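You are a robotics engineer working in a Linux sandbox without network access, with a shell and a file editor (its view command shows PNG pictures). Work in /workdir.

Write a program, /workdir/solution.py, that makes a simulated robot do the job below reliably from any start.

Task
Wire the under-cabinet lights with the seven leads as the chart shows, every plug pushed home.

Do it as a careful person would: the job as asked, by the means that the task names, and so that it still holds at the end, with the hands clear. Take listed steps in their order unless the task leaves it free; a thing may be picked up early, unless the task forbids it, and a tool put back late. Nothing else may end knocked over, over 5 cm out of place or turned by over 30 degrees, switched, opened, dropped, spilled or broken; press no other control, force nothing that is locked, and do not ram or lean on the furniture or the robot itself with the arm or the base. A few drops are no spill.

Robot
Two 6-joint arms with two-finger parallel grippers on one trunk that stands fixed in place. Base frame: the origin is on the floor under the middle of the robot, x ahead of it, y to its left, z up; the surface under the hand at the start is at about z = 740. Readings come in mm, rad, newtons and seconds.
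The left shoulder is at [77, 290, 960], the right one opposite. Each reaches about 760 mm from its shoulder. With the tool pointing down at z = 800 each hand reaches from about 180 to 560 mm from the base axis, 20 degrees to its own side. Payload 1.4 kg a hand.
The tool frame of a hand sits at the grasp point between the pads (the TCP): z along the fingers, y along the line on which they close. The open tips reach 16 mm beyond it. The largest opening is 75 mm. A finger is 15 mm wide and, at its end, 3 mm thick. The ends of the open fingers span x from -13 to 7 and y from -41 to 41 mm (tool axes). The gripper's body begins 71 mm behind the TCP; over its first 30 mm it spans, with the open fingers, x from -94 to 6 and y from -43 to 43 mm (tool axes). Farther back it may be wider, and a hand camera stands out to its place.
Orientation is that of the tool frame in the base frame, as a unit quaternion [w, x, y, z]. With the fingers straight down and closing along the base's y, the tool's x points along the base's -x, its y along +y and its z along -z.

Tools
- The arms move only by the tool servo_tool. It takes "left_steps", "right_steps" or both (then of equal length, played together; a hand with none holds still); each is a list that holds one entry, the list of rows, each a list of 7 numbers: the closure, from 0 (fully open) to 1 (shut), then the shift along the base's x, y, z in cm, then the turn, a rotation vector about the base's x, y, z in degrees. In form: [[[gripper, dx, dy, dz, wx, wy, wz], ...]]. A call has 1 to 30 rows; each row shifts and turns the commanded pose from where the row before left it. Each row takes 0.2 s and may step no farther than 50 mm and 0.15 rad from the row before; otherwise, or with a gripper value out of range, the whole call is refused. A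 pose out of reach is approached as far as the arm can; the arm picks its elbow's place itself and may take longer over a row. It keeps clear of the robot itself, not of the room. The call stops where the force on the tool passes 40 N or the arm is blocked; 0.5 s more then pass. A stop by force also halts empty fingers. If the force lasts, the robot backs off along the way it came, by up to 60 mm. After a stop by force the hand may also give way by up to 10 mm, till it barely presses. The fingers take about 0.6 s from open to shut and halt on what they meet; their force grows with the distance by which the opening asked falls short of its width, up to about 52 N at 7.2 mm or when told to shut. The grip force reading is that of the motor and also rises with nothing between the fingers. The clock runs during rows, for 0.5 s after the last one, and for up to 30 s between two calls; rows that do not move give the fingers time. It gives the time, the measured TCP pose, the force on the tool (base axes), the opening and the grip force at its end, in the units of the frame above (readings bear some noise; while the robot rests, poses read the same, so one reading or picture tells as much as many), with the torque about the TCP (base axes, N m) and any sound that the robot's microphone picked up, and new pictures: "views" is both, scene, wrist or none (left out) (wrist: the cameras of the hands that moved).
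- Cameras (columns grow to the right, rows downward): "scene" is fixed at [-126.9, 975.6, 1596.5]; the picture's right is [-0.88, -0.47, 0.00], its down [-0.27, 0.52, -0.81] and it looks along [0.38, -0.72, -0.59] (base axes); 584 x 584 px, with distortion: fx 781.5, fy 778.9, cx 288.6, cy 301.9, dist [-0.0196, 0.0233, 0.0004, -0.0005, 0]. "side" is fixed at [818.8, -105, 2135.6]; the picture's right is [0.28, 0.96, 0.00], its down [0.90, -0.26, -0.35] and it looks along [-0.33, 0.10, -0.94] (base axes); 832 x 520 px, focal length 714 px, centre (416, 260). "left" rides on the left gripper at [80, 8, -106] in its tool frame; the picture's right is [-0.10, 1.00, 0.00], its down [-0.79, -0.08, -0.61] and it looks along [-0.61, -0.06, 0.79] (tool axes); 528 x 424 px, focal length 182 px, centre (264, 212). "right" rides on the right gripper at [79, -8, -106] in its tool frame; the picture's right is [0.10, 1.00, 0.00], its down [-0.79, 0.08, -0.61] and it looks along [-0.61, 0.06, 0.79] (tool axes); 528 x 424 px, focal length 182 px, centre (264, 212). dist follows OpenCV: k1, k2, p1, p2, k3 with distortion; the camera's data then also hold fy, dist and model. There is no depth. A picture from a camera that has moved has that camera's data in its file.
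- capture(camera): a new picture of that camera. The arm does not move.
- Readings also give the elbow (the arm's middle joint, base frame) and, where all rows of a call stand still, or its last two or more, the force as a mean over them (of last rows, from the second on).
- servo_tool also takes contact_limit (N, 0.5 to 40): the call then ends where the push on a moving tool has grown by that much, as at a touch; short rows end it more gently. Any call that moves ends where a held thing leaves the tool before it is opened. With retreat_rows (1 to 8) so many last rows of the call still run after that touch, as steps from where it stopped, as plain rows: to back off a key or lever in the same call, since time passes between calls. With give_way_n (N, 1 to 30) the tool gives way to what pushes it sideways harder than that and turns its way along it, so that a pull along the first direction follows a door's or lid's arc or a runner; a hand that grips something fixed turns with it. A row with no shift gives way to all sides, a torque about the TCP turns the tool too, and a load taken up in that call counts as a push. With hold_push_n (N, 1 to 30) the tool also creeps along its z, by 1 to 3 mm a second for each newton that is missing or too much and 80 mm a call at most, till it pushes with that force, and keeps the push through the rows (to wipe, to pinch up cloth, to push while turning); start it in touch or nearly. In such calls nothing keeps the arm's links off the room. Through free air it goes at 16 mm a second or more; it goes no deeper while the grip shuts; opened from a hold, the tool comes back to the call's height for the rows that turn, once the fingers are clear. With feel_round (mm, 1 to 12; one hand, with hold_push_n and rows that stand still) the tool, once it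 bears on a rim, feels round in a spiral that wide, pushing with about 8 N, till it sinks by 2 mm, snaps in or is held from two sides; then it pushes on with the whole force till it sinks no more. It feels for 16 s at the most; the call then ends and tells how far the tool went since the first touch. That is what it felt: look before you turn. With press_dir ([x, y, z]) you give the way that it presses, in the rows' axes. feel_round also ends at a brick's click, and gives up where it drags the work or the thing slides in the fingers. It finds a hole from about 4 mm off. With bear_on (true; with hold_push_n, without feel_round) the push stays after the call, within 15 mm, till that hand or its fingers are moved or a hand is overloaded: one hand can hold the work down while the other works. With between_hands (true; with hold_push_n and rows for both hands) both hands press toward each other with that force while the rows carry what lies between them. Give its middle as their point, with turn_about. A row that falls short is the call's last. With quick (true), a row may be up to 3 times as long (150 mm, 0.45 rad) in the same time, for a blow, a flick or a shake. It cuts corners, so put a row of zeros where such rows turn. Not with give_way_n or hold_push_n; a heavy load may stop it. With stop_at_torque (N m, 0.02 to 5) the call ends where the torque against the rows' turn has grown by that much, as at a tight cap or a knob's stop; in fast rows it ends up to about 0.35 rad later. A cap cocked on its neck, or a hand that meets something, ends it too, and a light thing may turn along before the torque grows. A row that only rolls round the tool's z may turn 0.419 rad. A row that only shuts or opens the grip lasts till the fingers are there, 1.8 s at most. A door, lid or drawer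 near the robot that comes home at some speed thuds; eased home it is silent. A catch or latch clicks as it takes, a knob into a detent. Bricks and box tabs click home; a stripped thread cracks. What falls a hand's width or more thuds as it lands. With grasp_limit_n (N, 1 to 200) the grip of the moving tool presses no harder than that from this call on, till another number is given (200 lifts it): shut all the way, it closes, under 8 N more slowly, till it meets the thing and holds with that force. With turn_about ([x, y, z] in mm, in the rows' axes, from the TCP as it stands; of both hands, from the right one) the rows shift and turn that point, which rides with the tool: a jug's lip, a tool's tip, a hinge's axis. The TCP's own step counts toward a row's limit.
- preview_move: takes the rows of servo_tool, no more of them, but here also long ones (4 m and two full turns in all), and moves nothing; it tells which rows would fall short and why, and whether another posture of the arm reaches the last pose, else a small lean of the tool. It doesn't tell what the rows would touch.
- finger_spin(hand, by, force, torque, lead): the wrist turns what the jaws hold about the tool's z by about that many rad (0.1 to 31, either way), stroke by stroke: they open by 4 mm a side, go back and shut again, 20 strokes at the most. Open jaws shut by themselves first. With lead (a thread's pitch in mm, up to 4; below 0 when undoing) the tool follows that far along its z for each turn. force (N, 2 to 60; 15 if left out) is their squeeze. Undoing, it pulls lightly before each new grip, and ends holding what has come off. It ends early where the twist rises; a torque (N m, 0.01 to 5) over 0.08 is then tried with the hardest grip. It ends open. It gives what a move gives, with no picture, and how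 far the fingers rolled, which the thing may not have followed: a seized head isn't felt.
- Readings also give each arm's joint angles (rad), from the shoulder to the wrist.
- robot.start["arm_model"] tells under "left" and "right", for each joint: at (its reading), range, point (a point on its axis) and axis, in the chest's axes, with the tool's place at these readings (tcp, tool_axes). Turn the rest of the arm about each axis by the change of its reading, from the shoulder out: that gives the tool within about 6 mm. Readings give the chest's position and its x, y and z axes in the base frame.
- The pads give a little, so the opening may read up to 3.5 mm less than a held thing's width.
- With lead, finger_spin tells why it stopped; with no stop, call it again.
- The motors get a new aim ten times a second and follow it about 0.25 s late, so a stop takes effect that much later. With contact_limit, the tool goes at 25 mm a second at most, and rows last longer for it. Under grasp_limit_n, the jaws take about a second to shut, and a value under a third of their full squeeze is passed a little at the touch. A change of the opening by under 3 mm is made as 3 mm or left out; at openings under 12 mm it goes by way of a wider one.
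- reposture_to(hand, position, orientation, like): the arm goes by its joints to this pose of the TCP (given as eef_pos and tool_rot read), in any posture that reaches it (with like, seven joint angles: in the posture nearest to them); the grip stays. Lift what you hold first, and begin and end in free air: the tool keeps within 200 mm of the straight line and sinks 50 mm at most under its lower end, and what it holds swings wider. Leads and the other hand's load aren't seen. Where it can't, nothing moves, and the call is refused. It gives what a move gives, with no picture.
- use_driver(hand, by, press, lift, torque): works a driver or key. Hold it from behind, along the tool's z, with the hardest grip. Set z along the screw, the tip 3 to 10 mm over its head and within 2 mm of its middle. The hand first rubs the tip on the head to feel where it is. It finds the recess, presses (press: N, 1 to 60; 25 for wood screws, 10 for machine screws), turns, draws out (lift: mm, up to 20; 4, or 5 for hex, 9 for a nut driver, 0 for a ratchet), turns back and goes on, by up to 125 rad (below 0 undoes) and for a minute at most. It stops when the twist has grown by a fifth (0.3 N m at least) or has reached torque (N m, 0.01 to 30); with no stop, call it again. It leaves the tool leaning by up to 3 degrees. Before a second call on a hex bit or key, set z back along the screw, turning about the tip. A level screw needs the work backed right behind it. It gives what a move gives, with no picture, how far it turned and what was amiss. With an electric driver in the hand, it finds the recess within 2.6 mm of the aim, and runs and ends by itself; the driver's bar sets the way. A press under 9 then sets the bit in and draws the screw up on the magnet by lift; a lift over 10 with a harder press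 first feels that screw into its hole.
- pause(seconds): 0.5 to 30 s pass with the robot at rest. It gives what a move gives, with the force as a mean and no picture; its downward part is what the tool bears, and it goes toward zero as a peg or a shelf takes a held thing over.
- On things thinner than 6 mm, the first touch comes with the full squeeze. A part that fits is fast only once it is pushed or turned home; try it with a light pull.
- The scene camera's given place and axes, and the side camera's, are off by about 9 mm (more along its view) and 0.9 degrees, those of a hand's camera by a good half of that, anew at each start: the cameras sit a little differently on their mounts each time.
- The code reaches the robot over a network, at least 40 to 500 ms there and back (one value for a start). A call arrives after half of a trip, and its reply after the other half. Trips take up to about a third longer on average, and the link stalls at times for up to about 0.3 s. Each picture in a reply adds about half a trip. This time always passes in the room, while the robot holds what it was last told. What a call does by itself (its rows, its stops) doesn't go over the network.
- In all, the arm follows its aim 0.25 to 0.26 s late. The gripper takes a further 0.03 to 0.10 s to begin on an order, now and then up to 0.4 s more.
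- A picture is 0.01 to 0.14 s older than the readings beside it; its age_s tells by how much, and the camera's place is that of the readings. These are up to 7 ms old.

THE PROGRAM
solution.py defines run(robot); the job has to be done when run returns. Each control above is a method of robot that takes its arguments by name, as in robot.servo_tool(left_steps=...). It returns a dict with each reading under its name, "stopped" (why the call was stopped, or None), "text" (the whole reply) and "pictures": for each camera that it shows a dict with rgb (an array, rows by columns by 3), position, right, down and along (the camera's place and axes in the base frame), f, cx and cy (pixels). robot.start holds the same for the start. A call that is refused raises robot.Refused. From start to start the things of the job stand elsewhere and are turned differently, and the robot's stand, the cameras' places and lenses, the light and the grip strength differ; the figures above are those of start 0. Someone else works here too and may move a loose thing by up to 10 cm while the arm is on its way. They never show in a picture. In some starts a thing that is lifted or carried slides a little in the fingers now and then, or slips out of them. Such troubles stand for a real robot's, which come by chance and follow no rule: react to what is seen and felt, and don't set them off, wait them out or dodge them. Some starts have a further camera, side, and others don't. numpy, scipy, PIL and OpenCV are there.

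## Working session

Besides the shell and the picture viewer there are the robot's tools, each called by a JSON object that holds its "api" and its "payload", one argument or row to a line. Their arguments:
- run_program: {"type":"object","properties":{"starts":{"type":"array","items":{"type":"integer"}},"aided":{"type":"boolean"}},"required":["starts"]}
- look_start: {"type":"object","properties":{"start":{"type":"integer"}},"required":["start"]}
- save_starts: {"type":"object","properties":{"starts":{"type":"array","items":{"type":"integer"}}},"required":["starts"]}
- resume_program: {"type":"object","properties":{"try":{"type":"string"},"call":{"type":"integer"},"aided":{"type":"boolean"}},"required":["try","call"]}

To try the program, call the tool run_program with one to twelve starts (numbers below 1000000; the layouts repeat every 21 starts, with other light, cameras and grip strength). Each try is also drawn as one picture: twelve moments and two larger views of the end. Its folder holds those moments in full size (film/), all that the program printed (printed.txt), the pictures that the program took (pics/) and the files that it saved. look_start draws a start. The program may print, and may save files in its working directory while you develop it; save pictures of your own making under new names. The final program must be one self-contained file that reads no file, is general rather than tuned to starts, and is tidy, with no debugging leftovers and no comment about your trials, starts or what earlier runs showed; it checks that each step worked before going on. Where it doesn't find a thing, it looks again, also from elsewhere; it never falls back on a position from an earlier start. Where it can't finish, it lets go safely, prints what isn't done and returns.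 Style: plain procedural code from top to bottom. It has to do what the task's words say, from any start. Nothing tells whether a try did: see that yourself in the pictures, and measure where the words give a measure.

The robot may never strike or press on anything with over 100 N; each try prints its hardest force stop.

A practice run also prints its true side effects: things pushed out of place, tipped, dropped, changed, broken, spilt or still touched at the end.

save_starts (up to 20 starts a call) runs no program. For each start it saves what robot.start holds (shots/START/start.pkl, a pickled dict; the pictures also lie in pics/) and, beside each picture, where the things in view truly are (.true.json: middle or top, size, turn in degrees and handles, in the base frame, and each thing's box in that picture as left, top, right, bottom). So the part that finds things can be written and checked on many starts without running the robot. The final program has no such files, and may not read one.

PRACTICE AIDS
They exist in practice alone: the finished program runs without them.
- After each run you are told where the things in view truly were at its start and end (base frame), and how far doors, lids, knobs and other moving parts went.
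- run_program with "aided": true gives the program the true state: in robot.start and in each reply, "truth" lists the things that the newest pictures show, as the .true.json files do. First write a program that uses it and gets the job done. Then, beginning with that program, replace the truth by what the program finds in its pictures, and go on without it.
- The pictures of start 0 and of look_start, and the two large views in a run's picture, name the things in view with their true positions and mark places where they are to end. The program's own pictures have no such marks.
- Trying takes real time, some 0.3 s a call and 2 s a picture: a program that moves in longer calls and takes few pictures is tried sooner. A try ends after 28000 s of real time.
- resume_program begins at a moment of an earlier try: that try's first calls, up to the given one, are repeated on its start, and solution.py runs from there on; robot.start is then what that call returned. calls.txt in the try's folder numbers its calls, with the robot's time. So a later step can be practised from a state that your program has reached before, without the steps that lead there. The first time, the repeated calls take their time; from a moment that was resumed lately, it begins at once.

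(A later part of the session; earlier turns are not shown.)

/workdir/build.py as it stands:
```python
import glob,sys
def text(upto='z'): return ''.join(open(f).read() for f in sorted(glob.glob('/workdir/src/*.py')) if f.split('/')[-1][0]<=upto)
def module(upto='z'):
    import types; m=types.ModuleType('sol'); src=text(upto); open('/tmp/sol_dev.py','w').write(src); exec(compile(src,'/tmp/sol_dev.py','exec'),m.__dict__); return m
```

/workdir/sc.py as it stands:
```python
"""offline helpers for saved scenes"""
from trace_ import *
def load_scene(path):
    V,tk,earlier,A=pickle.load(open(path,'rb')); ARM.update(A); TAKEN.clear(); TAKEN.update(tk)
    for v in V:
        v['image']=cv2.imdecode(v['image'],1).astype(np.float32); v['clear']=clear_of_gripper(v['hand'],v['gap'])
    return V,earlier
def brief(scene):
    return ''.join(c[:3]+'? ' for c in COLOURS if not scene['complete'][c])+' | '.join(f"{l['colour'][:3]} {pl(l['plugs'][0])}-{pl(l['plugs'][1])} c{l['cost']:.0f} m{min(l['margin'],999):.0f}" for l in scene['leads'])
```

```bash
cd /workdir && cat src/d_leads.py
```

```text
# ---------------------------------------------------------------- the leads, as seen from several places

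COLOURS = ("white", "blue", "black")
TABLE_EDGE = -300.0
TABLE_ENDS = (-740.0, 630.0)
CELL = 1.5
GRID_ORIGIN = np.array([-375.0, -690.0])
GRID_SHAPE = (252, 860)
LEVELS = np.array([2.0, 6, 10, 14, 18, 23, 28, 33, 38, 43, 50, 58, 67])
PIXELS = np.stack(np.meshgrid(np.arange(CORNER[0] + 1.0), np.arange(CORNER[1] + 1.0)), -1)


def ramp(values, low, high):
    return np.clip((values - low) / (high - low), 0, 1)


def grown(values, size):
    return cv2.dilate(values, cv2.getStructuringElement(cv2.MORPH_ELLIPSE, (size, size)))


def above_surroundings(values, usable, span):
    """How far values lie above the median of the usable pixels round them."""
    weight = usable[::2, ::2].astype(np.float32)
    values = values - np.median(values[usable] if usable.any() else values)
    small = values[::2, ::2]
    trend = blur(np.clip(small, -span / 3, span / 3) * weight, 8) / (blur(weight, 8) + 1e-3)
    coded = np.clip(128 + 127 / span * np.where(weight > 0, small, trend), 0, 255).astype(np.uint8)
    level = (blur(cv2.medianBlur(coded, 25), 1.5) - 127.5) * span / 127
    return values - cv2.resize(level, values.shape[::-1])


def colour_maps(view):
    """For each pixel with the table or the floor behind it: how much it looks like a white, blue and black lead."""
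    if "maps" not in view:
        ground = on_level(view["camera"], PIXELS, 0.0)
        near = (view["clear"] > 0) & (np.linalg.norm(ground - view["camera"][:3, 3], axis=2) < 700)
        near &= (ground[..., 1] > TABLE_ENDS[0]) & (ground[..., 1] < TABLE_ENDS[1])
        table = near & (ground[..., 0] > TABLE_EDGE + 2.5) & (ground[..., 0] < -1)
        floor = near & (ground[..., 0] < TABLE_EDGE - 2.5)
        logs = np.log(view["image"] + 4)
        cool, bright = logs[..., 2] - 0.5 * logs[..., 0] - 0.5 * logs[..., 1], logs.mean(2)
        ridge = cv2.morphologyEx(bright, cv2.MORPH_TOPHAT, np.ones((7, 7), np.uint8))
        pale = ramp(ridge, 0.12, 0.3) * ramp(bright, 4.8, 5.05)
        dusky = ramp(cv2.morphologyEx(bright, cv2.MORPH_BLACKHAT, np.ones((7, 7), np.uint8)), 0.25, 0.6)
        cool, bright = above_surroundings(cool, table, 0.4), above_surroundings(bright, table, 1.0)
        blue = ramp(cool - 0.15 * floor, 0.3, 0.55)
        black = np.maximum(ramp(-bright, 0.5, 0.8), ramp(-bright, 0.15, 0.35) * ramp(cool, 0.03, 0.08))
        black = np.where(floor, 0.15 + 0.85 * dusky, black) * (1 - grown(blue, 5))
        other = np.maximum(grown(blue, 7), grown(black * table, 3))
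        white = np.where(floor, pale, ramp(cool, 0.025, 0.11)) * (1 - other)
        view["maps"] = np.dstack([white + 0.3 * other, blue + 0.3 * black, black + 0.3 * blue]).astype(np.float32)
        view["usable"] = table | floor
    return view["maps"]


def cells_of(points):
    """Places on the table as pixels of the grid."""
    return ((np.asarray(points)[..., :2] - GRID_ORIGIN) / CELL)[..., ::-1]


def lead_volume(views):
    """For each level, cell and colour: how well the views agree on a lead there."""
    total = np.zeros((len(LEVELS), *GRID_SHAPE, 4), np.float32)
    lens = np.array([[FOCAL, 0, CENTRE[0]], [0, FOCAL, CENTRE[1]], [0, 0, 1]])
    for view in views:
        camera, maps = view["camera"], colour_maps(view)
        ray = rays(camera, PIXELS)
        depth = camera[2, 3] / np.maximum(-ray[..., 2], 0.01)
        sharpness = np.minimum(1, (230 / depth) ** 2) * ramp(-unit(ray)[..., 2], 0.45, 0.8)
        weight = (sharpness * view["usable"]).astype(np.float32)
        layers = np.dstack([np.log(maps + 0.2) * weight[..., None], weight])
        first, last = np.clip((camera[1, 3] + np.array([-420, 420]) - GRID_ORIGIN[1]) / CELL, 0, GRID_SHAPE[1]).astype(int)
        for level, height in zip(total, LEVELS):
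            plane = np.c_[[0, CELL, 0], [CELL, 0, 0], np.r_[GRID_ORIGIN + [0, first * CELL], height] - camera[:3, 3]]
            mapping, size = lens @ camera[:3, :3].T @ plane, (last - first, GRID_SHAPE[0])
            level[:, first:last] += cv2.warpPerspective(layers, mapping, size, flags=cv2.INTER_LINEAR | cv2.WARP_INVERSE_MAP)
    unseen = 0.15
    return np.exp((total[..., :3] + unseen * np.log(0.4)) / (total[..., 3:] + unseen)) - 0.2


# ---------------------------------------------------------------- plugs
# A plug's pose lies at the middle of its body, with x toward the pin.

BODY = np.array([12.0, 7.0, 7.0])
CORE = np.array([(x, y, z) for x in (-1, 1) for y in (-1, 1) for z in (-1, 1)]) * (BODY - 2)
PIN_END = {"white": 22.0, "blue": 26.0, "black": 22.0}
TAIL = np.array([-24.0, 0, 0])
SEATED_X = -14.3
LYING = np.diag(np.r_[3, 3, 0.7, 0.04, 0.04, 0.15] ** 2)


def plug_candidates(volume, colour, count):
    """The places and headings that look most like a lying plug of this colour."""
    top = volume[2:4, ..., COLOURS.index(colour)].mean(0)
    low = volume[:3, ..., COLOURS.index(colour)].max(0)
    across, along = np.meshgrid(*[np.arange(-24, 25) * CELL] * 2)
    headings, scores, tails = np.arange(0, 180, 10), [], []
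    for heading in np.radians(headings):
        x, y = along * np.cos(heading) + across * np.sin(heading), np.abs(across * np.cos(heading) - along * np.sin(heading))
        body = ramp(-np.abs(x), -12, -10) * ramp(-y, -6.5, -5)
        outside = np.maximum(ramp(y, 8, 10), ramp(np.abs(x), 13, 15) * ramp(y, 4, 6))
        rim = ramp(-np.abs(x), -21, -19) * ramp(-y, -14, -12) * outside
        tail = -np.sign(x) * ramp(np.abs(x), 16, 25) * ramp(-np.abs(x), -36, -32) * ramp(-y, -3.5, -1.5)
        scores.append(cv2.filter2D(top, -1, body / body.sum() - 0.8 * rim / rim.sum()))
        tails.append(2 * tail / np.abs(tail).sum())
    best, found = np.max(scores, 0), []
    padded = np.pad(low, 24)
    while len(found) < count and best.max() > 0.22:
        row, column = np.unravel_index(np.argmax(best), best.shape)
        turn = np.argmax([score[row, column] for score in scores])
        tail = np.sum(tails[turn] * padded[row:row + 49, column:column + 49])
        place = np.r_[GRID_ORIGIN + CELL * np.array([row, column]), BODY[2]]
        found.append({"colour": colour, "pose": pose(place, heading_axes(headings[turn] + 180 * (tail < 0))),
                      "score": best.max(), "tail": abs(tail), "socket": None})
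        cv2.ellipse(best, (int(column), int(row)), (14, 8), 90 - int(headings[turn]), 0, 360, 0, -1)
    return found


def plug_outline(camera, plug, colour):
    """Points on the outline of the plug's body, and the outward image normals there."""
    corners = carry_points(plug, CORE)
    pixels = project(camera, corners)
    scale = FOCAL / max((plug[:3, 3] - camera[:3, 3]) @ camera[:3, 2], 1.0)
    hull = cv2.convexHull(pixels.astype(np.float32), returnPoints=False)[:, 0]
    points, normals = [np.zeros((0, 3))], [np.zeros((0, 2))]
    for first, last in zip(hull, np.roll(hull, 1)):
        run = pixels[last] - pixels[first]
        count = min(int(np.linalg.norm(run) / 1.5), 14)
        normal = unit(run @ [[0, 1], [-1, 0]])
        normal *= np.sign(normal @ (pixels[first] - pixels.mean(0)))
        outward = camera[:3, :3] @ unit(np.r_[normal, -normal @ (pixels[first] - CENTRE) / FOCAL])
        parts = (np.arange(count)[:, None] + 0.5) / max(count, 1)
        points.append(corners[first] + parts * (corners[last] - corners[first]) + 2 * outward)
        normals.append(np.tile(normal, (count, 1)))
    points, normals = np.vstack(points), np.vstack(normals)
    ends = np.r_[np.arange(-32, -11, 2), np.arange(12, PIN_END[colour] + 1, 2)]
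    apart = project(camera, points)[:, None] - project(camera, carry_points(plug, np.outer(ends, [1, 0, 0])))
    keep = (np.linalg.norm(apart, axis=2) > np.where((ends > -20) & (ends < 0), 3.8, 2.8) * scale + 1).all(1)
    return points[keep], normals[keep]


def match_plug(view, plug, colour, reach):
    """Outline points, their image normals, and where along these the picture has the edge; and how many were tried."""
    points, normals = plug_outline(view["camera"], plug, colour)
    pixels = project(view["camera"], points)
    keep = in_sight(view, pixels + normals) if len(points) else np.zeros(0, bool)
    points, normals, pixels = points[keep], normals[keep], pixels[keep]
    steps = np.arange(-reach - 1, reach + 1.01, 0.5)
    colours = sample(view["image"], pixels[:, None] + steps[:, None] * normals[:, None], cv2.INTER_CUBIC)
    if colour == "white":
        profiles = np.log(np.maximum(colours, 0) + 10) @ [-0.5, -0.5, 1] / 0.012
    else:
        profiles = -colours[..., 0] / 8
    index, height = peaks(profiles[:, :-2] - profiles[:, 2:])
    found = np.sum(normals * pixels, 1) + steps[1] + 0.5 * index
    return points[height > 1], normals[height > 1], found[height > 1], len(points)


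def fit_plug(views, guess, spread, colour, reaches=(3, 2, 2)):
    """The plug's pose that best fits its outline in these views and the guess, and the share that matched."""
    plug, trust = guess, np.linalg.inv(spread)
    for reach in reaches:
        matches = [(view["camera"], *match_plug(view, plug, colour, reach)) for view in views]
        for scale in (0.6 * reach, 0.35 * reach):
            weight, pull, matched = trust.copy(), trust @ offset(guess, plug), 0
            for camera, points, normals, found, _ in matches:
                miss = found - np.sum(project(camera, points) * normals, 1)
                slope = pixel_slope(camera, points, normals)
                slope = np.c_[slope, np.cross(points - plug[:3, 3], slope)]
                weights = 1 / (1 + (miss / scale) ** 2) ** 2 / 0.6 ** 2
                weight += slope.T * weights @ slope
                pull += slope.T * weights @ miss
                matched += np.sum(np.abs(miss) < 0.8)
            before, plug = plug, nudged(plug, np.linalg.solve(weight, pull))
            matches = [(camera, carry_points(plug @ inverse(before), points), *rest) for camera, points, *rest in matches]
    return plug, matched / (3 + sum(match[-1] for match in matches))


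def views_of(views, place, count=5):
    """The nearest views that show this place."""
    seen = [view for view in views if in_sight(view, project(view["camera"], place[None]))[0]]
    return sorted(seen, key=lambda view: np.linalg.norm(view["camera"][:3, 3] - place))[:count]


def find_plugs(views, volume, colour, count, others):
    """The loose plugs of one colour, which can't lie where the others do. One that doesn't fit well lying flat
    may stand on its pin, its tail lifted by the cable."""
    found = []
    for plug in plug_candidates(volume, colour, count + 3) if count else ():
        guess, near = plug["pose"], views_of(views, plug["pose"][:3, 3])
        plug["pose"], share = fit_plug(near, guess, LYING, colour)
        for turn in (0, 180) if share < 0.65 else ():
            standing, better = fit_plug(near, shifted(guess, z=6) @ pose(axes=heading_axes(turn, -30)), LYING, colour)
            if better - 0.1 > max(share + 0.1, 0.45):
                plug["pose"], plug["tail"], share = standing, 1.0, better - 0.1
        plug["score"] += 0.7 * share
        apart = [np.linalg.norm((plug["pose"] - other["pose"])[:3, 3]) for other in others + found]
        if plug["score"] > 0.62 and min(apart, default=np.inf) > 11:
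            found.append(plug)
    return sorted(found, key=lambda plug: -plug["score"])[:count]


# ---------------------------------------------------------------- cables

CABLE_LENGTH = {"white": 329.0, "blue": 346.0, "black": 346.0}
UNTRACED = 110.0
STRIDE = 6.0
BENDS = np.radians([-34, -22, -13, -6, 0, 6, 13, 22, 34])


def first_of_each(keys, most=1):
    """The indices of the first few entries for each key, in their order."""
    order = np.argsort(keys, kind="stable")
    starts = np.flatnonzero(np.r_[True, np.diff(keys[order]) != 0])
    rank = np.arange(len(keys)) - np.repeat(starts, np.diff(np.r_[starts, len(keys)]))
    return np.sort(order[rank < most])


def search_cable(costs, start, count):
    """Follows a cable from a plug's tail, many ways at once. For each stride: the points reached, the cheapest
    first, and for each of them the index of the point before, the heading, the cost and the length so far."""
    place, axis = carry_points(start, TAIL)[None, :2], start[:3, 0]
    level = np.argmin(np.abs(LEVELS - carry_points(start, TAIL)[2]))[None]
    heading, bend, cost, length = np.array([np.arctan2(-axis[1], -axis[0])]), np.zeros(1), np.zeros(1), np.zeros(1)
    trail = [(np.c_[place, LEVELS[level]], [0], heading, cost, length)]
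    for _ in range(count):
        parent, turn, climb = (part.ravel() for part in np.meshgrid(np.arange(len(cost)), BENDS, (-1, 0, 1), indexing="ij"))
        before, level = level[parent], np.clip(level[parent] + climb, 0, len(LEVELS) - 1)
        heading = heading[parent] + turn
        stride = STRIDE * np.c_[np.cos(heading), np.sin(heading)]
        place = place[parent] + stride
        cost = cost[parent] + (turn / 0.36) ** 2 + ((turn - bend[parent]) / 0.24) ** 2 + 0.3 * np.abs(climb)
        for at, height in ((place - stride / 2, np.minimum(before, level)), (place, level)):
            cell = np.clip(np.rint((at - GRID_ORIGIN) / CELL).astype(int), 0, np.array(GRID_SHAPE) - 1)
            cost += costs[height, cell[:, 0], cell[:, 1]] / 2
        keep = np.flatnonzero(cost < cost.min() + 22)
        keep = keep[np.argsort(cost[keep])]
        spot = np.floor(place[keep] / 3) @ [1, 1000]
        keep = keep[first_of_each((spot * 40 + np.floor(heading[keep] % (2 * np.pi) / 0.2)) * 16 + level[keep])]
        keep = keep[first_of_each(np.floor(place[keep] / 9) @ [1, 1000], 14)][:500]
        length = length[parent[keep]] + np.hypot(STRIDE, 0.7 * (LEVELS[level[keep]] - LEVELS[before[keep]]))
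        place, level, heading, bend, cost = place[keep], level[keep], heading[keep], turn[keep], cost[keep]
        trail.append((np.c_[place, LEVELS[level]], parent[keep], heading, cost, length))
    return trail


def path_to(trail, index):
    """The way that leads to this point of the trail's last stride."""
    path = []
    for points, parents, *_ in reversed(trail):
        path.append(points[index])
        index = parents[index]
    return np.array(path[::-1])


def follow_cable(costs, whole, start, ends):
    """The cost and path of the best way for a cable of this length from one plug to each of the ends."""
    trail, ways = search_cable(costs, start, int(1.1 * whole / STRIDE) - 1), []
    for end in ends:
        best = (np.inf, 0, 0)
        for step in range(int(0.7 * whole / STRIDE) + 1, len(trail)):
            points, _, heading, cost, length = trail[step]
            along, across, up = ((points - carry_points(end, TAIL)) @ end[:3, :3]).T
            askew = wrap(np.degrees(heading) - yaw_of(end[:3, 0]))
            total = cost + (np.maximum(np.abs(along) - 3, 0) ** 2 + across ** 2) / 8 + (up / 6) ** 2 + (askew / 20) ** 2
            total += np.minimum(((length - along - whole) / 9) ** 2, 40)
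            best = min(best, (total.min(), step, np.argmin(total)))
        ways.append((best[0], path_to(trail[:best[1] + 1], best[2])))
    return ways


def cable_costs(volume, colour):
    """What it costs to lead a cable of this colour through each cell."""
    likeness = np.clip(volume[..., COLOURS.index(colour)], 0, 0.75)
    return np.log(0.85 / (0.1 + likeness)) + 0.004 * LEVELS[:, None, None].astype(np.float32)


def best_pairs(costs, left):
    """The pairing of these ends that costs least, and its cost; one may be left over."""
    if len(left) < 2:
        return 0.0, []
    options = [best_pairs(costs, left[1:])] if len(left) % 2 else []
    for other in left[1:]:
        cost, pairs = best_pairs(costs, [end for end in left[1:] if end != other])
        options.append((cost + costs[left[0], other], [(left[0], other)] + pairs))
    return min(options)


def span(plug, other):
    """The distance between the tails of two plugs at these poses."""
    return np.linalg.norm(carry_points(plug, TAIL) - carry_points(other, TAIL))


def closeness(plug, other):
    return np.exp(-np.sum((plug["pose"][:3, 3] - other["pose"][:3, 3]) ** 2) / 25 ** 2)


def pair_up(costs, colour, plugs, earlier):
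    """Sorts plugs into leads by the cables between them, leaning a little to the pairs that were seen earlier."""
    ends = [(index, plug["pose"], 0.0) for index, plug in enumerate(plugs)]
    ends += [(index, plug["pose"] @ pose(axes=heading_axes(180)), 5 + 60 * plug["tail"])
             for index, plug in enumerate(plugs) if plug["tail"] < 0.25]
    traced = {}
    for first, start, doubt in ends:
        ways = follow_cable(costs, CABLE_LENGTH[colour], start, [end[1] for end in ends])
        for (second, end, more), (cost, path) in zip(ends, ways):
            if cost + doubt + more < traced.get(frozenset((first, second)), [UNTRACED])[0]:
                traced[frozenset((first, second))] = (cost + doubt + more, path, {first: start, second: end})
    table = np.zeros((len(plugs), len(plugs)))
    for (first, second), _ in np.ndenumerate(table):
        one, other = plugs[first], plugs[second]
        apart = span(one["pose"], other["pose"])
        table[first, second] = traced.get(frozenset((first, second)), [UNTRACED + apart / 30])[0]
        table[first, second] += 500 * (apart > CABLE_LENGTH[colour] + 10 or bool(one["socket"] and other["socket"]))
        table[first, second] -= 20 * sum(closeness(one, lead["plugs"][way]) * closeness(other, lead["plugs"][1 - way])
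                                         for lead in earlier if lead["colour"] == colour for way in (0, 1))
    total, pairs = best_pairs(table, list(range(len(plugs))))
    leads = []
    for pair in pairs:
        cost, path, poses = traced.get(frozenset(pair), (UNTRACED, None, {}))
        for index in poses:
            plugs[index]["pose"] = poses[index]
        barred = table.copy()
        barred[pair] += 1000
        leads.append({"colour": colour, "plugs": [plugs[index] for index in pair], "path": path, "cost": cost,
                      "margin": best_pairs(barred, list(range(len(plugs))))[0] - total})
    return leads


def seated_plug(socket):
    return {"colour": TAKEN[socket], "pose": pose([SEATED_X, SOCKETS[socket], SOCKET_Z]), "socket": socket, "tail": 1.0}


def still_seated(volume, socket):
    """Whether a plug's tail shows before this socket."""
    tail = np.array([[(x, SOCKETS[socket] + aside) for x in range(-46, -29, 2)] for aside in (-1.5, 0, 1.5)])
    levels = volume[np.abs(LEVELS - SOCKET_Z) < 4][..., COLOURS.index(TAKEN[socket])]
    return max(sample(level.copy(), cells_of(tail)).mean(1).max() for level in levels) > 0.1


def read_scene(views, earlier):
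    """The plugs and leads that these views show. A socket that has lost its plug counts as free again."""
    volume = lead_volume(views)
    for socket in [socket for socket in TAKEN if not still_seated(volume, socket)]:
        del TAKEN[socket]
    scene = {"plugs": [], "leads": [], "complete": {}, "volume": volume}
    for colour in COLOURS:
        costs, joins = cable_costs(volume, colour), [join[1:] for join in JOINS if join[0] == colour]
        empty = sum(socket not in TAKEN for join in joins for socket in join)
        plugs = find_plugs(views, volume, colour, empty, scene["plugs"])
        scene["complete"][colour] = len(plugs) == empty
        for join in joins:
            seated = [seated_plug(socket) for socket in join if socket in TAKEN]
            if len(seated) == 2:
                cost, path = follow_cable(costs, CABLE_LENGTH[colour], seated[0]["pose"], [seated[1]["pose"]])[0]
                scene["leads"].append({"colour": colour, "plugs": seated, "path": path if cost < UNTRACED else None,
                                       "cost": cost, "margin": np.inf})
                scene["plugs"] += seated
            else:
                plugs += seated
        scene["leads"] += pair_up(costs, colour, plugs, earlier)
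        scene["plugs"] += plugs
    return scene
```

```bash
cd /workdir && cat src/b_batten.py; cat trace_.py; cat t28.py; cat stub.py; cat ed.py
```

```text
# ---------------------------------------------------------------- pictures

def project(camera, points):
    local = (np.asarray(points, float) - camera[:3, 3]) @ camera[:3, :3]
    return FOCAL * local[..., :2] / np.maximum(local[..., 2:], 1.0) + CENTRE


def rays(camera, pixels):
    flat = (np.asarray(pixels, float) - CENTRE) / FOCAL
    return np.concatenate([flat, np.ones_like(flat[..., :1])], -1) @ camera[:3, :3].T


def on_level(camera, pixels, height):
    ray = rays(camera, pixels)
    return camera[:3, 3] + ray * (height - camera[2, 3]) / np.minimum(ray[..., 2:], -1e-3)


def sample(image, pixels, how=cv2.INTER_LINEAR):
    shape = pixels.shape[:-1]
    if pixels.size == 0:
        return np.zeros(shape + image.shape[2:], image.dtype)
    grid = np.asarray(pixels, np.float32).reshape(-1, shape[-1], 2)
    values = cv2.remap(image, grid[..., 0], grid[..., 1], how, borderMode=cv2.BORDER_REPLICATE)
    return values.reshape(shape + image.shape[2:])


def blur(image, sigma):
    return cv2.GaussianBlur(np.asarray(image, np.float32), (0, 0), sigma)


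def peaks(profiles):
    """Place (in samples) and height of the highest peak of each row; no height where it is at an end."""
    index, row = 1 + np.argmax(profiles[:, 1:-1], 1), np.arange(len(profiles))
    before, top, after = profiles[row, index - 1], profiles[row, index], profiles[row, index + 1]
    shift = 0.5 * (before - after) / np.minimum(before - 2 * top + after, -1e-9)
    return index + np.clip(shift, -0.5, 0.5), np.where((top >= before) & (top >= after), top, 0.0)


def pixel_slope(camera, points, normals):
    """How far points move along image normals for each mm that they move in space."""
    local = (points - camera[:3, 3]) @ camera[:3, :3]
    slope = np.c_[normals, -np.sum(normals * local[:, :2], 1) / local[:, 2]] * FOCAL / local[:, 2:]
    return slope @ camera[:3, :3].T


def clear_of_gripper(hand, gap):
    """The pixels that the hand's own gripper doesn't cover."""
    arm = ARM[hand]
    camera = inverse(arm["tips"])
    covered = np.zeros(CORNER[::-1] + 1, np.uint8)
    shapes = [[(x, y, z) for x in (-98, front) for y in (-half, half) for z in (-75, back)]
              for front, half, back in ((-22, 49, -105), (-6, 34, -85))]
    for side in (1, -1):
        shapes.append([(x, side * (gap / 2 + y), z) for x, y, z in
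                       [(0, 0, 0), (-6, 0, 0), (0, 3, 0), (-90, 0, -82), (-10, 0, -82), (0, 21, -60),
                        (-4, 23, -76), (-25, 21, -98), (-90, 17, -82)]])
    for shape in shapes:
        cv2.fillConvexPoly(covered, cv2.convexHull(np.rint(project(camera, shape)).astype(np.int32)), 1)
    covered[330:, 170:360] = 1
    margin = 5 if "fingers" in arm else 21
    covered = cv2.dilate(covered, np.ones((margin, margin), np.uint8))
    covered[:2] = covered[-2:] = covered[:, :2] = covered[:, -2:] = 1
    return 1 - covered


def in_sight(view, pixels):
    return sample(view["clear"], pixels, cv2.INTER_NEAREST) > 0


def measure_fingertips(hand, views):
    """Finds where the fingertips lie before the camera, from pictures with the hand open."""
    arm = ARM[hand]
    grey = np.quantile([view["image"].mean(2) for view in views], 0.7, axis=0).astype(np.float32)
    found = []
    for side in (1, -1):
        guess = project(inverse(arm["tips"]), [0, side * 39, 0])
        across, down = np.meshgrid(np.arange(-30, 30, 0.1), np.arange(-22, 36, 0.1))
        patch = sample(grey, guess + np.stack([across, down], -1))
        dark = patch < (np.quantile(patch[-100:], 0.2) + np.median(patch[:120])) / 2
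        _, labels, stats, _ = cv2.connectedComponentsWithStats(dark.astype(np.uint8))
        finger = labels == 1 + np.argmax(stats[1:, cv2.CC_STAT_AREA])
        row = np.argmax(finger.sum(1) >= 28)
        found.append(guess + [np.mean(across[row + 15][finger[row + 15]]), down[row, 0]])
    ray = unit(rays(np.eye(4), found))
    apart = arm["tips"][:3, 1] * (views[0]["gap"] + FINGER_END)
    depth = np.linalg.lstsq(np.c_[ray[0], -ray[1]], apart, rcond=None)[0]
    middle = depth @ ray / 2
    if np.linalg.norm(middle - arm["tips"][:3, 3]) > 22:
        return False
    arm["tips"] = pose(middle, arm["tips"][:3, :3])
    arm["fingers"] = found
    return True


# ---------------------------------------------------------------- the batten

def batten_edges():
    """Points on the batten's clear edges: place, run, outward way, step in colour, whether only an outline."""
    edges = []

    def line(first, last, count, outward, inside, outside, outline=False):
        first, last = np.array(first, float), np.array(last, float)
        for part in (np.arange(count) + 0.5) / count:
            edges.append((first + (last - first) * part, unit(last - first), outward,
                          unit(np.subtract(TINT[outside], TINT[inside])), outline))

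    for y, half, kind in UNITS:
        if kind in ("light", "switch"):
            line((0, y - half + 5, 23.5), (0, y + half - 5, 23.5), 4, (0, 0, -1), kind, "batten")
            x, radius, z = (52.9, 26.4, 63.1) if kind == "light" else (53.2, 19.6, 63.8)
            for angle in np.radians(np.arange(0, 360, 30) if kind == "light" else np.arange(-90, 91, 30)):
                outward = np.array([np.cos(angle), np.sin(angle), 0])
                middle, run = np.array([x, y, z]) + radius * outward, np.cross([0, 0, 1], outward)
                line(middle - run, middle + run, 1, outward, *(("lens", "steel") if kind == "light" else ("steel", kind)))
        else:
            wide = 38.1 if kind == "driver" else 72.8
            for x, way in ((34.9, -1), (75.9, 1)):
                line((x, y - wide + 3, 61.4), (x, y + wide - 3, 61.4), 8, (way, 0, 0), "label", kind)
            for way in (1, -1):
                line((38, y + way * wide, 61.4), (73, y + way * wide, 61.4), 3, (0, way, 0), "label", kind)
        for way in (1, -1) if kind != "driver" else ():
            line((6, y + way * half, 61), (60, y + way * half, 61), 4, (0, way, 0), kind, "batten", True)
            line((0, y + way * half, 26.5), (0, y + way * half, 53), 3, (0, way, 0), kind, "batten", True)
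    line((2.7, -528, 0), (2.7, 419, 0), 60, (0, 0, -1), "batten", "table")
    for y, way in ((419.0, 1), (-528.7, -1)):
        line((2.7, y, 3), (2.7, y, 23), 3, (0, way, 0), "batten", "table", True)
    return [np.array(column) for column in zip(*edges)]


EDGES = batten_edges()
SOCKET_PLACES = np.array([(0.0, y, SOCKET_Z) for y in SOCKETS.values()])
TAKEN = {}


def behind_units(eye, points):
    low = np.array([(1.5, y - half + 1.5, 23.5) for y, half, _ in UNITS])
    high = np.array([(92, y + half - 1.5, 59.5) for y, half, _ in UNITS])
    way = (eye - points + 1e-6)[:, None]
    first, last = (low - points[:, None]) / way, (high - points[:, None]) / way
    return (np.maximum(np.minimum(first, last).max(2), 0) < np.maximum(first, last).min(2)).any(1)


def find_socket(view, camera, name, reach):
    """The pixel at the middle of an empty socket, looked for within reach (mm); None if it doesn't show."""
    place = np.array([0, SOCKETS[name], SOCKET_Z])
    steps = np.arange(-22, 23) * 0.5
    across, up = np.meshgrid(steps, steps, indexing="ij")
    pixels = project(camera, place + np.stack([0 * up, across, up], -1))
    if not in_sight(view, pixels[12:33:10, 12:33:10]).all():
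        return None
    patch = sample(view["image"], pixels, cv2.INTER_CUBIC)
    grey, size, least = patch.mean(2), 4.0, 4.0
    if name == "driver DC":
        radius = np.hypot(across, up)[10:35, 10:35]
        ring = np.exp(-((radius - 3.7) / 1.0) ** 2) - 0.45 * np.exp(-((radius - 3.7) / 2.2) ** 2)
        ring -= ring.mean()
        response, least = cv2.filter2D(grey, -1, ring / np.abs(ring).sum()), 0.6
    else:
        if name == "touch switch":
            grey, size = patch[..., 2] - 0.5 * patch[..., 0], 3.0
        elif name == "hub SWITCH":
            size, least = 2.6, 2.5
        response = blur(grey, 1.6 * size) - blur(grey, size)
    i, j = np.unravel_index(np.argmax(np.where(np.hypot(across, up) <= reach, response, -1e9)), response.shape)
    if response[i, j] < max(least, response[i - 1:i + 2, j - 1:j + 2].max()):
        return None
    shift = peaks(np.array([response[i - 1:i + 2, j], response[i, j - 1:j + 2]]))[0] - 1
    return project(camera, place + [0, steps[i] + 0.5 * shift[0], steps[j] + 0.5 * shift[1]])


def match_batten(view, camera, reach, with_sockets):
    """Model points, image normals, where along these the picture has them, and their weights."""
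    points, run, outward, colour, outline = EDGES
    eye = camera[:3, 3]
    pixels = project(camera, points)
    normals = unit((project(camera, points + run) - pixels) @ [[0, 1], [-1, 0]])
    out = np.sum((project(camera, points + outward) - pixels) * normals, 1)
    normals *= np.sign(out)[:, None]
    keep = in_sight(view, pixels) & (np.abs(out) > 0.12) & ((points - eye) @ camera[:3, 2] > 40)
    keep &= ~(outline & (np.sum((eye - points) * outward, 1) > -5)) & ~behind_units(eye, points)
    points, pixels, normals, colour = points[keep], pixels[keep], normals[keep], colour[keep]
    steps = np.arange(-reach - 1, reach + 1.01, 0.5)
    grid = pixels[:, None, None] + steps[:, None] * normals[:, None, None] \
        + np.array([-1.3, 0, 1.3])[:, None, None] * (normals @ [[0, 1], [-1, 0]])[:, None, None]
    profiles = np.einsum("nasc,nc->ns", sample(view["image"], grid, cv2.INTER_CUBIC), colour) / 3
    index, height = peaks(profiles[:, 2:] - profiles[:, :-2])
    found = np.sum(normals * pixels, 1) + steps[1] + 0.5 * index
    rows = [np.c_[points, normals, found, np.ones(len(found))][height > 7]]
    for name, place in zip(SOCKETS, SOCKET_PLACES) if with_sockets else ():
        distance = np.linalg.norm(eye - place)
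        if name not in TAKEN and distance < 330 and -eye[0] > 0.45 * distance:
            pixel = find_socket(view, camera, name, np.clip(reach * distance / FOCAL, 2.5, 5))
            if pixel is not None:
                rows.append([[*place, 1, 0, pixel[0], 5.0], [*place, 0, 1, pixel[1], 5.0]])
    rows = np.vstack(rows)
    return rows[:, :3], rows[:, 3:5], rows[:, 5], rows[:, 6], int(keep.sum())


def track_batten(view, guess, spread, reaches, camera=None):
    """The camera pose that best fits the batten's picture and the guess; how firmly, and how much of it matched."""
    camera = guess if camera is None else camera
    trust = np.linalg.inv(spread)
    for reach in reaches:
        points, normals, found, weights, tried = match_batten(view, camera, reach, reach <= 3)
        for scale in (0.7 * reach, 0.4 * reach, 0.25 * reach):
            miss = found - np.sum(project(camera, points) * normals, 1)
            slope = pixel_slope(camera, points, normals)
            slope = np.c_[-slope, np.cross(slope, points - camera[:3, 3])]
            weight = weights / (1 + (miss / scale) ** 2) ** 2 / max(0.4, 0.5 * scale) ** 2
            firmness = slope.T * weight @ slope
            pull = slope.T * weight @ miss + trust @ offset(guess, camera)
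            camera = nudged(camera, np.linalg.solve(firmness + trust, pull))
    return camera, firmness, int(np.sum(np.abs(miss) < 0.6)), tried


def new_view(hand, picture):
    arm = ARM[hand]
    return {"hand": hand, "image": blur(picture["rgb"], 0.6), "gap": arm["gap"], "state": arm["state"],
            "clear": clear_of_gripper(hand, arm["gap"]), "camera": true_camera(hand, arm["state"])[0]}


def note_sighting(view, camera, firmness):
    arm = ARM[view["hand"]]
    arm["sightings"].append((view["state"], camera, np.linalg.inv(firmness + np.diag([1e-4] * 3 + [10.0] * 3))))
    calibrate(view["hand"])


def place_view(view):
    """Sets a picture's camera pose by the batten in it, and learns from that. Where the batten isn't just where
    it should be, it is looked for farther round, and then has to match well."""
    arm = ARM[view["hand"]]
    guess, slope = true_camera(view["hand"], view["state"])
    spread = slope @ arm["doubt"] @ slope.T + UNMODELLED
    wide = (9, 6, 4, 3, 2, 2)
    camera, firmness, matched, tried = track_batten(view, guess, spread, wide if len(arm["sightings"]) < 5 else (3, 2, 2))
    if matched < 0.6 * tried:
        again = track_batten(view, guess, 9 * spread, wide)
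        camera, firmness, matched, tried = again if again[2] > 0.7 * again[3] else (camera, firmness, matched, tried)
    view["doubtful"] = tried > 60 and matched < 0.4 * tried
    if matched >= max(25, (0.75 if len(arm["sightings"]) < 5 else 0.5) * tried):
        note_sighting(view, camera, firmness)
        rest = inverse(true_camera(view["hand"], view["state"])[0]) @ camera
        arm["rest"] = (camera, offset(rest, np.eye(4)))
    view["camera"] = camera_at(view["hand"], view["state"])


def first_sighting(view):
    """Finds the batten with nothing known of its place, starting from the blue touch switch."""
    arm = ARM[view["hand"]]
    image = view["image"]
    blue = (image[..., 2] > 1.35 * image[..., 0] + 8) & (image[..., 2] > 1.15 * image[..., 1])
    blue = cv2.morphologyEx(blue.astype(np.uint8), cv2.MORPH_CLOSE, np.ones((5, 5), np.uint8))
    _, _, stats, middles = cv2.connectedComponentsWithStats(cv2.erode(blue, np.ones((5, 5), np.uint8)))
    guess, slope = true_camera(view["hand"], view["state"])
    spread = slope @ arm["doubt"] @ slope.T + UNMODELLED
    chance, best = np.random.default_rng(0), (None, None, 0, 0)
    for blob in 1 + np.argsort(-stats[1:, cv2.CC_STAT_AREA])[:3]:
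        for _ in range(25):
            start = nudged(guess, np.r_[0, 0, 0, chance.normal(0, 0.035, 3)])
            start[:2, 3] += [30, UNITS[4][0]] - on_level(start, middles[blob], 52)[:2] + chance.normal(0, 9, 2)
            best = max(best, track_batten(view, guess, spread, (12, 9, 6, 4, 3, 2), start), key=lambda fit: fit[2])
        if best[2] >= max(70, 0.8 * best[3]):
            note_sighting(view, *best[:2])
            return
"""dev harness: wraps functions of the built module, logs to log.txt, saves scenes and states"""
from dev import *
import functools, traceback
LOG=None; ROB=None; N=[0]; OPT={'limit':99,'base':0}
def log(*a):
    global LOG
    if LOG is None: LOG=open('log.txt','w')
    print(f"[{ROB.n+OPT['base']} {ROB.t:.0f}s]",*a,file=LOG,flush=True)
def r1(x): return np.round(np.asarray(x,float),1).tolist()
def wrapf(name,after=None,before=None):
    f=getattr(S,name)
    def g(*a,**k):
        if before: before(*a,**k)
        r=f(*a,**k)
        if after: after(r,*a,**k)
        return r
    setattr(S,name,g)
def draw_scene(scene,path,views=None):
    vol=scene['volume']; top=(vol*(1-LEVELS/150)[:,None,None,None]).max(0); im=np.clip(top@np.array([[255,255,255],[255,90,0],[0,0,255.]]),0,255)*.7
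    im=cv2.resize(im.astype(np.uint8),None,fx=2,fy=2); px=lambda p:np.rint(cells_of(p)*2+.5).astype(np.int32)
    for k,l in enumerate(scene['leads']):
        col=(90,90,90) if all(p['socket'] for p in l['plugs']) else [(0,255,0),(0,255,255),(255,0,255),(255,255,0),(0,128,255)][k%5]
        if l['path'] is not None: cv2.polylines(im,[px(l['path'])],False,col,1)
        for p in l['plugs']: cv2.circle(im,tuple(px(p['pose'][:3,3]).tolist()),4,col,-1)
    for p in scene['plugs']: cv2.line(im,*map(tuple,px(carry_points(p['pose'],[(0,0,0),(22,0,0)])).tolist()),(0,0,255),2)
    cv2.imwrite(path,im[::-1,::-1][:,40:-40])
def pl(p): return f"{p['socket']}" if p['socket'] else f"({p['pose'][0,3]:.0f},{p['pose'][1,3]:.0f},{p['pose'][2,3]:.0f} {yaw_of(p['pose'][:3,0]):.0f}d{' UP'*bool(p['pose'][2,0]<-.25)} s{p['score']:.2f} t{p['tail']:.2f})"
class Stop(Exception): pass
class Rob(Rec):
    t=0
    def __getattr__(s,k):
        f=getattr(s.r,k)
        def g(**a):
            r=f(**a); s.n+=1; s.last=r; s.t=r.get('t',s.t)
            ex=[l for l in r['text'].split('\n') if not l.startswith(('left','right','chest','t:','stops so','stopped','taken')) and l]
            if r.get('stopped') or ex: log('  !',r.get('stopped') or '',*ex)
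            return r
        return g
def truth_near(place):
    if 'truth' not in ROB.last: return ''
    off=(ARM['left']['errors'][:2]+ARM['right']['errors'][:2])/2; off=OPT.get('off',off)
    T=[(np.array(t['centre'])+np.r_[off,-740],t['yaw']+90,t['tilt']) for t in ROB.last['truth'] if 'plug' in t['name']]
    if not T: return ''
    t=min(T,key=lambda t:np.linalg.norm(t[0]-place)); return f'truth {r1(t[0])} {t[1:]}' if np.linalg.norm(t[0]-place)<40 else ''
def desc(M): return f"{r1(M[:3,3])} ypr {r1(Rotation.from_matrix(M[:3,:3]).as_euler('ZYX',degrees=True)*[1,-1,1])}"
def inhand(held): return f"{r1(held[:3,3])} ang {np.degrees(np.arctan2(held[2,0],-held[0,0])):.1f}"
def install(robot):
    global ROB; ROB=Rob(robot); ROB.last=robot.start
    def b_survey(robot,turn):
        pickle.dump((ARM,dict(TAKEN),list(S.FAILED_GRIPS),OPT.get('leads',())),open(f"state{ROB.n+OPT['base']}.pkl",'wb'))
        if N[0]>=OPT['limit']: raise Stop
    def a_scene(scene,views,earlier):
        N[0]+=1; OPT['leads']=scene['leads']; draw_scene(scene,f'scene{N[0]:02}.png')
        pickle.dump(([{k:(cv2.imencode('.png',np.rint(x).astype(np.uint8))[1] if k=='image' else x) for k,x in v.items() if k in('hand','image','gap','camera')} for v in views[:14]],dict(TAKEN),earlier,{h:{k:x for k,x in ARM[h].items() if k!='sightings'} for h in HANDS}),open(f'scene{N[0]:02}.pkl','wb'))
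        log(f'SCENE {N[0]}',''.join(c[:3]+'? ' for c in COLOURS if not scene['complete'][c]),' | '.join(f"{l['colour'][:3]} {pl(l['plugs'][0])}-{pl(l['plugs'][1])} c{l['cost']:.0f} m{min(l['margin'],999):.0f}" for l in scene['leads'] if sum(bool(p['socket']) for p in l['plugs'])==1 or l['cost']>60 or l['margin']<25))
    def a_survey(r,robot,turn):
        d=[offset(ARM[h]['aim'],OPT['aims'][h])*[1,1,1,57,57,57] for h in HANDS]
        if max(np.linalg.norm(x) for x in d)>5 or turn<2: log('    resynced',r1(d))
    wrapf('travel',lambda r,*a,**k:OPT.update(aims={h:ARM[h]['aim'] for h in HANDS}))
    wrapf('survey',a_survey,before=b_survey); wrapf('read_scene',a_scene)
    def b_work(robot,job): OPT['job']=f"JOB {job['plug']['colour']} {pl(job['plug'])} -> {job['socket'] or 'ASIDE'} b{job['burden']:.1f}"+' lift'*bool(job.get('lift'))
    wrapf('work_on',lambda r,*a:None if r else log('  noway',OPT['job'][4:]),b_work)
    wrapf('take_up',before=lambda *a:log(OPT['job']))
    wrapf('lay_down',before=lambda robot,hand,place:log('  lay',desc(place)))
    wrapf('landing_for',lambda r,*a:log('  landing',r[1] and desc(r[0])))
    wrapf('lift_out',lambda r,*a:None if r else log('  LIFT FAILED'))
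    wrapf('draw_out',lambda r,robot,scene,plug,seat:log('JOB draw_out',pl(plug),r))
    wrapf('close_at',lambda r,robot,hand,target:log('    closed',hand,desc(tips(hand)),'gap',ARM[hand]['gap']) if r else log('  IN THE WAY',hand,desc(tips(hand))))
    wrapf('grip_anew',lambda r,*a:log('  REGRIP'))
    wrapf('stays_in',lambda r,*a:None if r else log('  LOOSE'))
    wrapf('still_seated',lambda r,v,socket:None if r else log('  LOST',socket))
    wrapf('place_view',lambda r,v:log('  poor view',v['hand']) if v['doubtful'] else None)
    def a_play(r,robot,paths,*a,**k):
        if r['stopped'] is True: log('  OUT OF REACH',[l for l in r['text'].split('\n') if 'out of reach' in l][0][55:])
        if not r['arrived'] and not r['stopped'] and k.get('pace')!=45: log('  lagging',[r1(offset(ARM[h]['aim'],ARM[h]['tool'])[:3]) for h in paths])
    wrapf('play',a_play)
    def a_held(r,view,fingers,held,colour=None):
        tr=truth_near((fingers@r)[:3,3]); log('    hold',inhand(held),'->',inhand(r),desc(fingers@r),tr)
        pickle.dump(({k:(cv2.imencode('.png',np.rint(x).astype(np.uint8))[1] if k=='image' else x) for k,x in view.items() if k in('hand','image','gap','camera','clear')},fingers,held,colour,tr),open(f"hold{ROB.n+OPT['base']}.pkl",'wb'))
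    wrapf('fit_held_plug',a_held)
    wrapf('check_hold',lambda r,*a:None if r else log('  BAD HOLD'))
    def a_fit(r,views,guess,spread,colour,*a):
        if spread is S.ON_TABLE: log('    fit share %.2f'%r[1],'moved',r1(offset(r[0],guess)*[1,1,1,57,57,57]),desc(r[0]),truth_near(r[0][:3,3]))
    wrapf('fit_plug',a_fit)
    wrapf('take_up',lambda r,robot,hand,plug,grip:log('  take',hand,{k:round(float(v),1) for k,v in grip.items()},'gap',ARM[hand]['gap'],inhand(ARM[hand]['held']) if r else 'FAILED'))
    def b_start(robot,hand,colour,socket,aside): OPT['pin']=(colour,socket)
    def pin(hand):
        colour,socket=OPT['pin']; M=tips(hand)@ARM[hand]['held']; return f"pin {r1(carry_points(M,[PIN_END[colour],0,0])-[0,SOCKETS[socket],SOCKET_Z])} ypr {r1(Rotation.from_matrix(M[:3,:3]).as_euler('ZYX',degrees=True)*[1,-1,1])} gap {ARM[hand]['gap']}"
    def b_press(robot,hand,target,forces):
        if max(forces)==11.5: log('    touch',pin(hand))
    wrapf('press',lambda r,robot,hand,target,forces:log('    press',max(forces),min(forces),pin(hand)))
    wrapf('settle',lambda r,robot,hand,target,within,tries=2:log('    settled %.1f'%r,r1(offset(tips(hand),target)[:3])) if within<1.3 else None)
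    wrapf('creep',lambda r,robot,hand,targets,**k:log('    crept',pin(hand),'' if r else 'HELD BACK'))

    wrapf('start_pin',lambda r,*a:None if r else log('  MISSED'),b_start)
    wrapf('plug_in',lambda r,robot,hand,colour,socket:log('  plug_in',socket,'ok' if r else 'FAILED'))
    return ROB
def go(robot,limit=99,state=None):
    OPT['limit']=limit; rob=install(robot); t=time.time()
    try:
        if state:
            OPT['base']=int(state.split('state')[-1][:-4]); a,tk,nd,leads=pickle.load(open(state,'rb')); ARM.update(a); TAKEN.update(tk); S.FAILED_GRIPS.extend(nd); rs=S.read_scene; S.read_scene=lambda v,e:rs(v,e or leads); S.wire_up(rob)
        else: S.run(rob)
    except Stop: pass
    except Exception: log(traceback.format_exc()); print(traceback.format_exc()[-600:])
    print('taken',len(TAKEN),'scenes',N[0],'real %.0f'%(time.time()-t))
import pickle,numpy as np
np.set_printoptions(suppress=True,linewidth=200,precision=2)
D=pickle.load(open('depth.pkl','rb')); W=np.arange(-2,12.01,.25)
def est(E,kind):
    rear=np.linalg.norm(E[:,0],axis=-1); front=np.linalg.norm(E[:,1],axis=-1)
    sc={'front':np.median(front,0),'fmin':np.median(np.abs(E[:,1]).min(-1),0),'flog':np.log(np.abs(E[:,1]).mean(-1)+.02).mean((0,)),'both':np.log((rear+.15)*(front+.03)).mean(0),'both2':np.log((rear+.05)*(front+.05)).mean(0)}[kind]
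    return W[np.argmax(sc)]
for kind in('front','fmin','flog','both','both2'):
  for bad in (False,True):
    print(kind,bad,*[(lambda r:f"{c} n{len(r)} {np.percentile(r,[0,5,50,95,100])} >2:{(r>2).sum()}")(np.array([est(P,kind) for f,s,col,P,b in D if col==c and len(P) and b==bad]or[0])) for c in('white','blue','black')])
import sys; sys.path.insert(0,'/workdir')
import trace_ as T
def run(robot): T.go(robot,limit=32)
def sub(path,old,new):
    path='/workdir/'+path; s=open(path).read(); assert s.count(old)==1,(path,old[:60],s.count(old)); open(path,'w').write(s.replace(old,new))
def between(path,first,last,new):
    path='/workdir/'+path; s=open(path).read(); a=s.index(first); b=len(s) if last is None else s.index(last,a); open(path,'w').write(s[:a]+new+s[b:])
A,B,C,D,E,F=('src/'+n for n in ('a_core.py','b_batten.py','c_motion.py','d_leads.py','e_handling.py','f_plan.py'))
```

```bash
cd /workdir && cat t27.py && cat solution.py && cat mk.py && ls runs | tail -30
```

```text
from sc import *
import glob
WAYS=np.arange(-2,12.01,.25); out=[]
for f in sorted(glob.glob('runs/03[079]_*/scene*.pkl')+glob.glob('runs/041_*/scene*.pkl')):
    n=int(f[-6:-4])
    if n%2 and not('start73' in f and n>=20) and '041' not in f: continue
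    V,e=load_scene(f)
    for s in TAKEN:
        P=[]
        for v in views_of(V,np.array([-10,SOCKETS[s],SOCKET_Z]),5):
            E=[]
            for x in (-25.7,-0.7):
                pts=np.stack(np.broadcast_arrays(x-WAYS[:,None],SOCKETS[s]+np.array([-4,-2.5,-1,1,2.5,4]),SOCKET_Z+6.5),-1)
                b,a=(sample(v['image'],project(v['camera'],pts+[w,0,0]),cv2.INTER_CUBIC).mean(1) for w in(-.8,.8))
                E.append(np.log((np.maximum(a,0)+10)/(np.maximum(b,0)+10)))
            P.append(np.array(E))
        out.append((f,s,TAKEN[s],np.array(P),'041' in f or('73' in f and s=='2 OUT')))
pickle.dump(out,open('depth.pkl','wb')); print(len(out))
import sys; sys.path.insert(0,'/workdir')
import trace_ as T
def run(robot):
    T.S.FIRST_PUSH=9; T.S.push_home=lambda *a:True
    T.go(robot,limit=15)
import build; open('/workdir/solution.py','w').write(build.text())
032_start34
033_start29
033_start30
033_start34
034_start39
034_start40
034_start51
036_start39
037_start42
037_start44
037_start45
037_start47
037_start48
037_start50
037_start59
037_start64
038_start45
039_start67
039_start70
039_start72
039_start73
039_start74
039_start75
039_start76
039_start77
039_start78
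039_start79
040_start73
041_start75
041_start76
```

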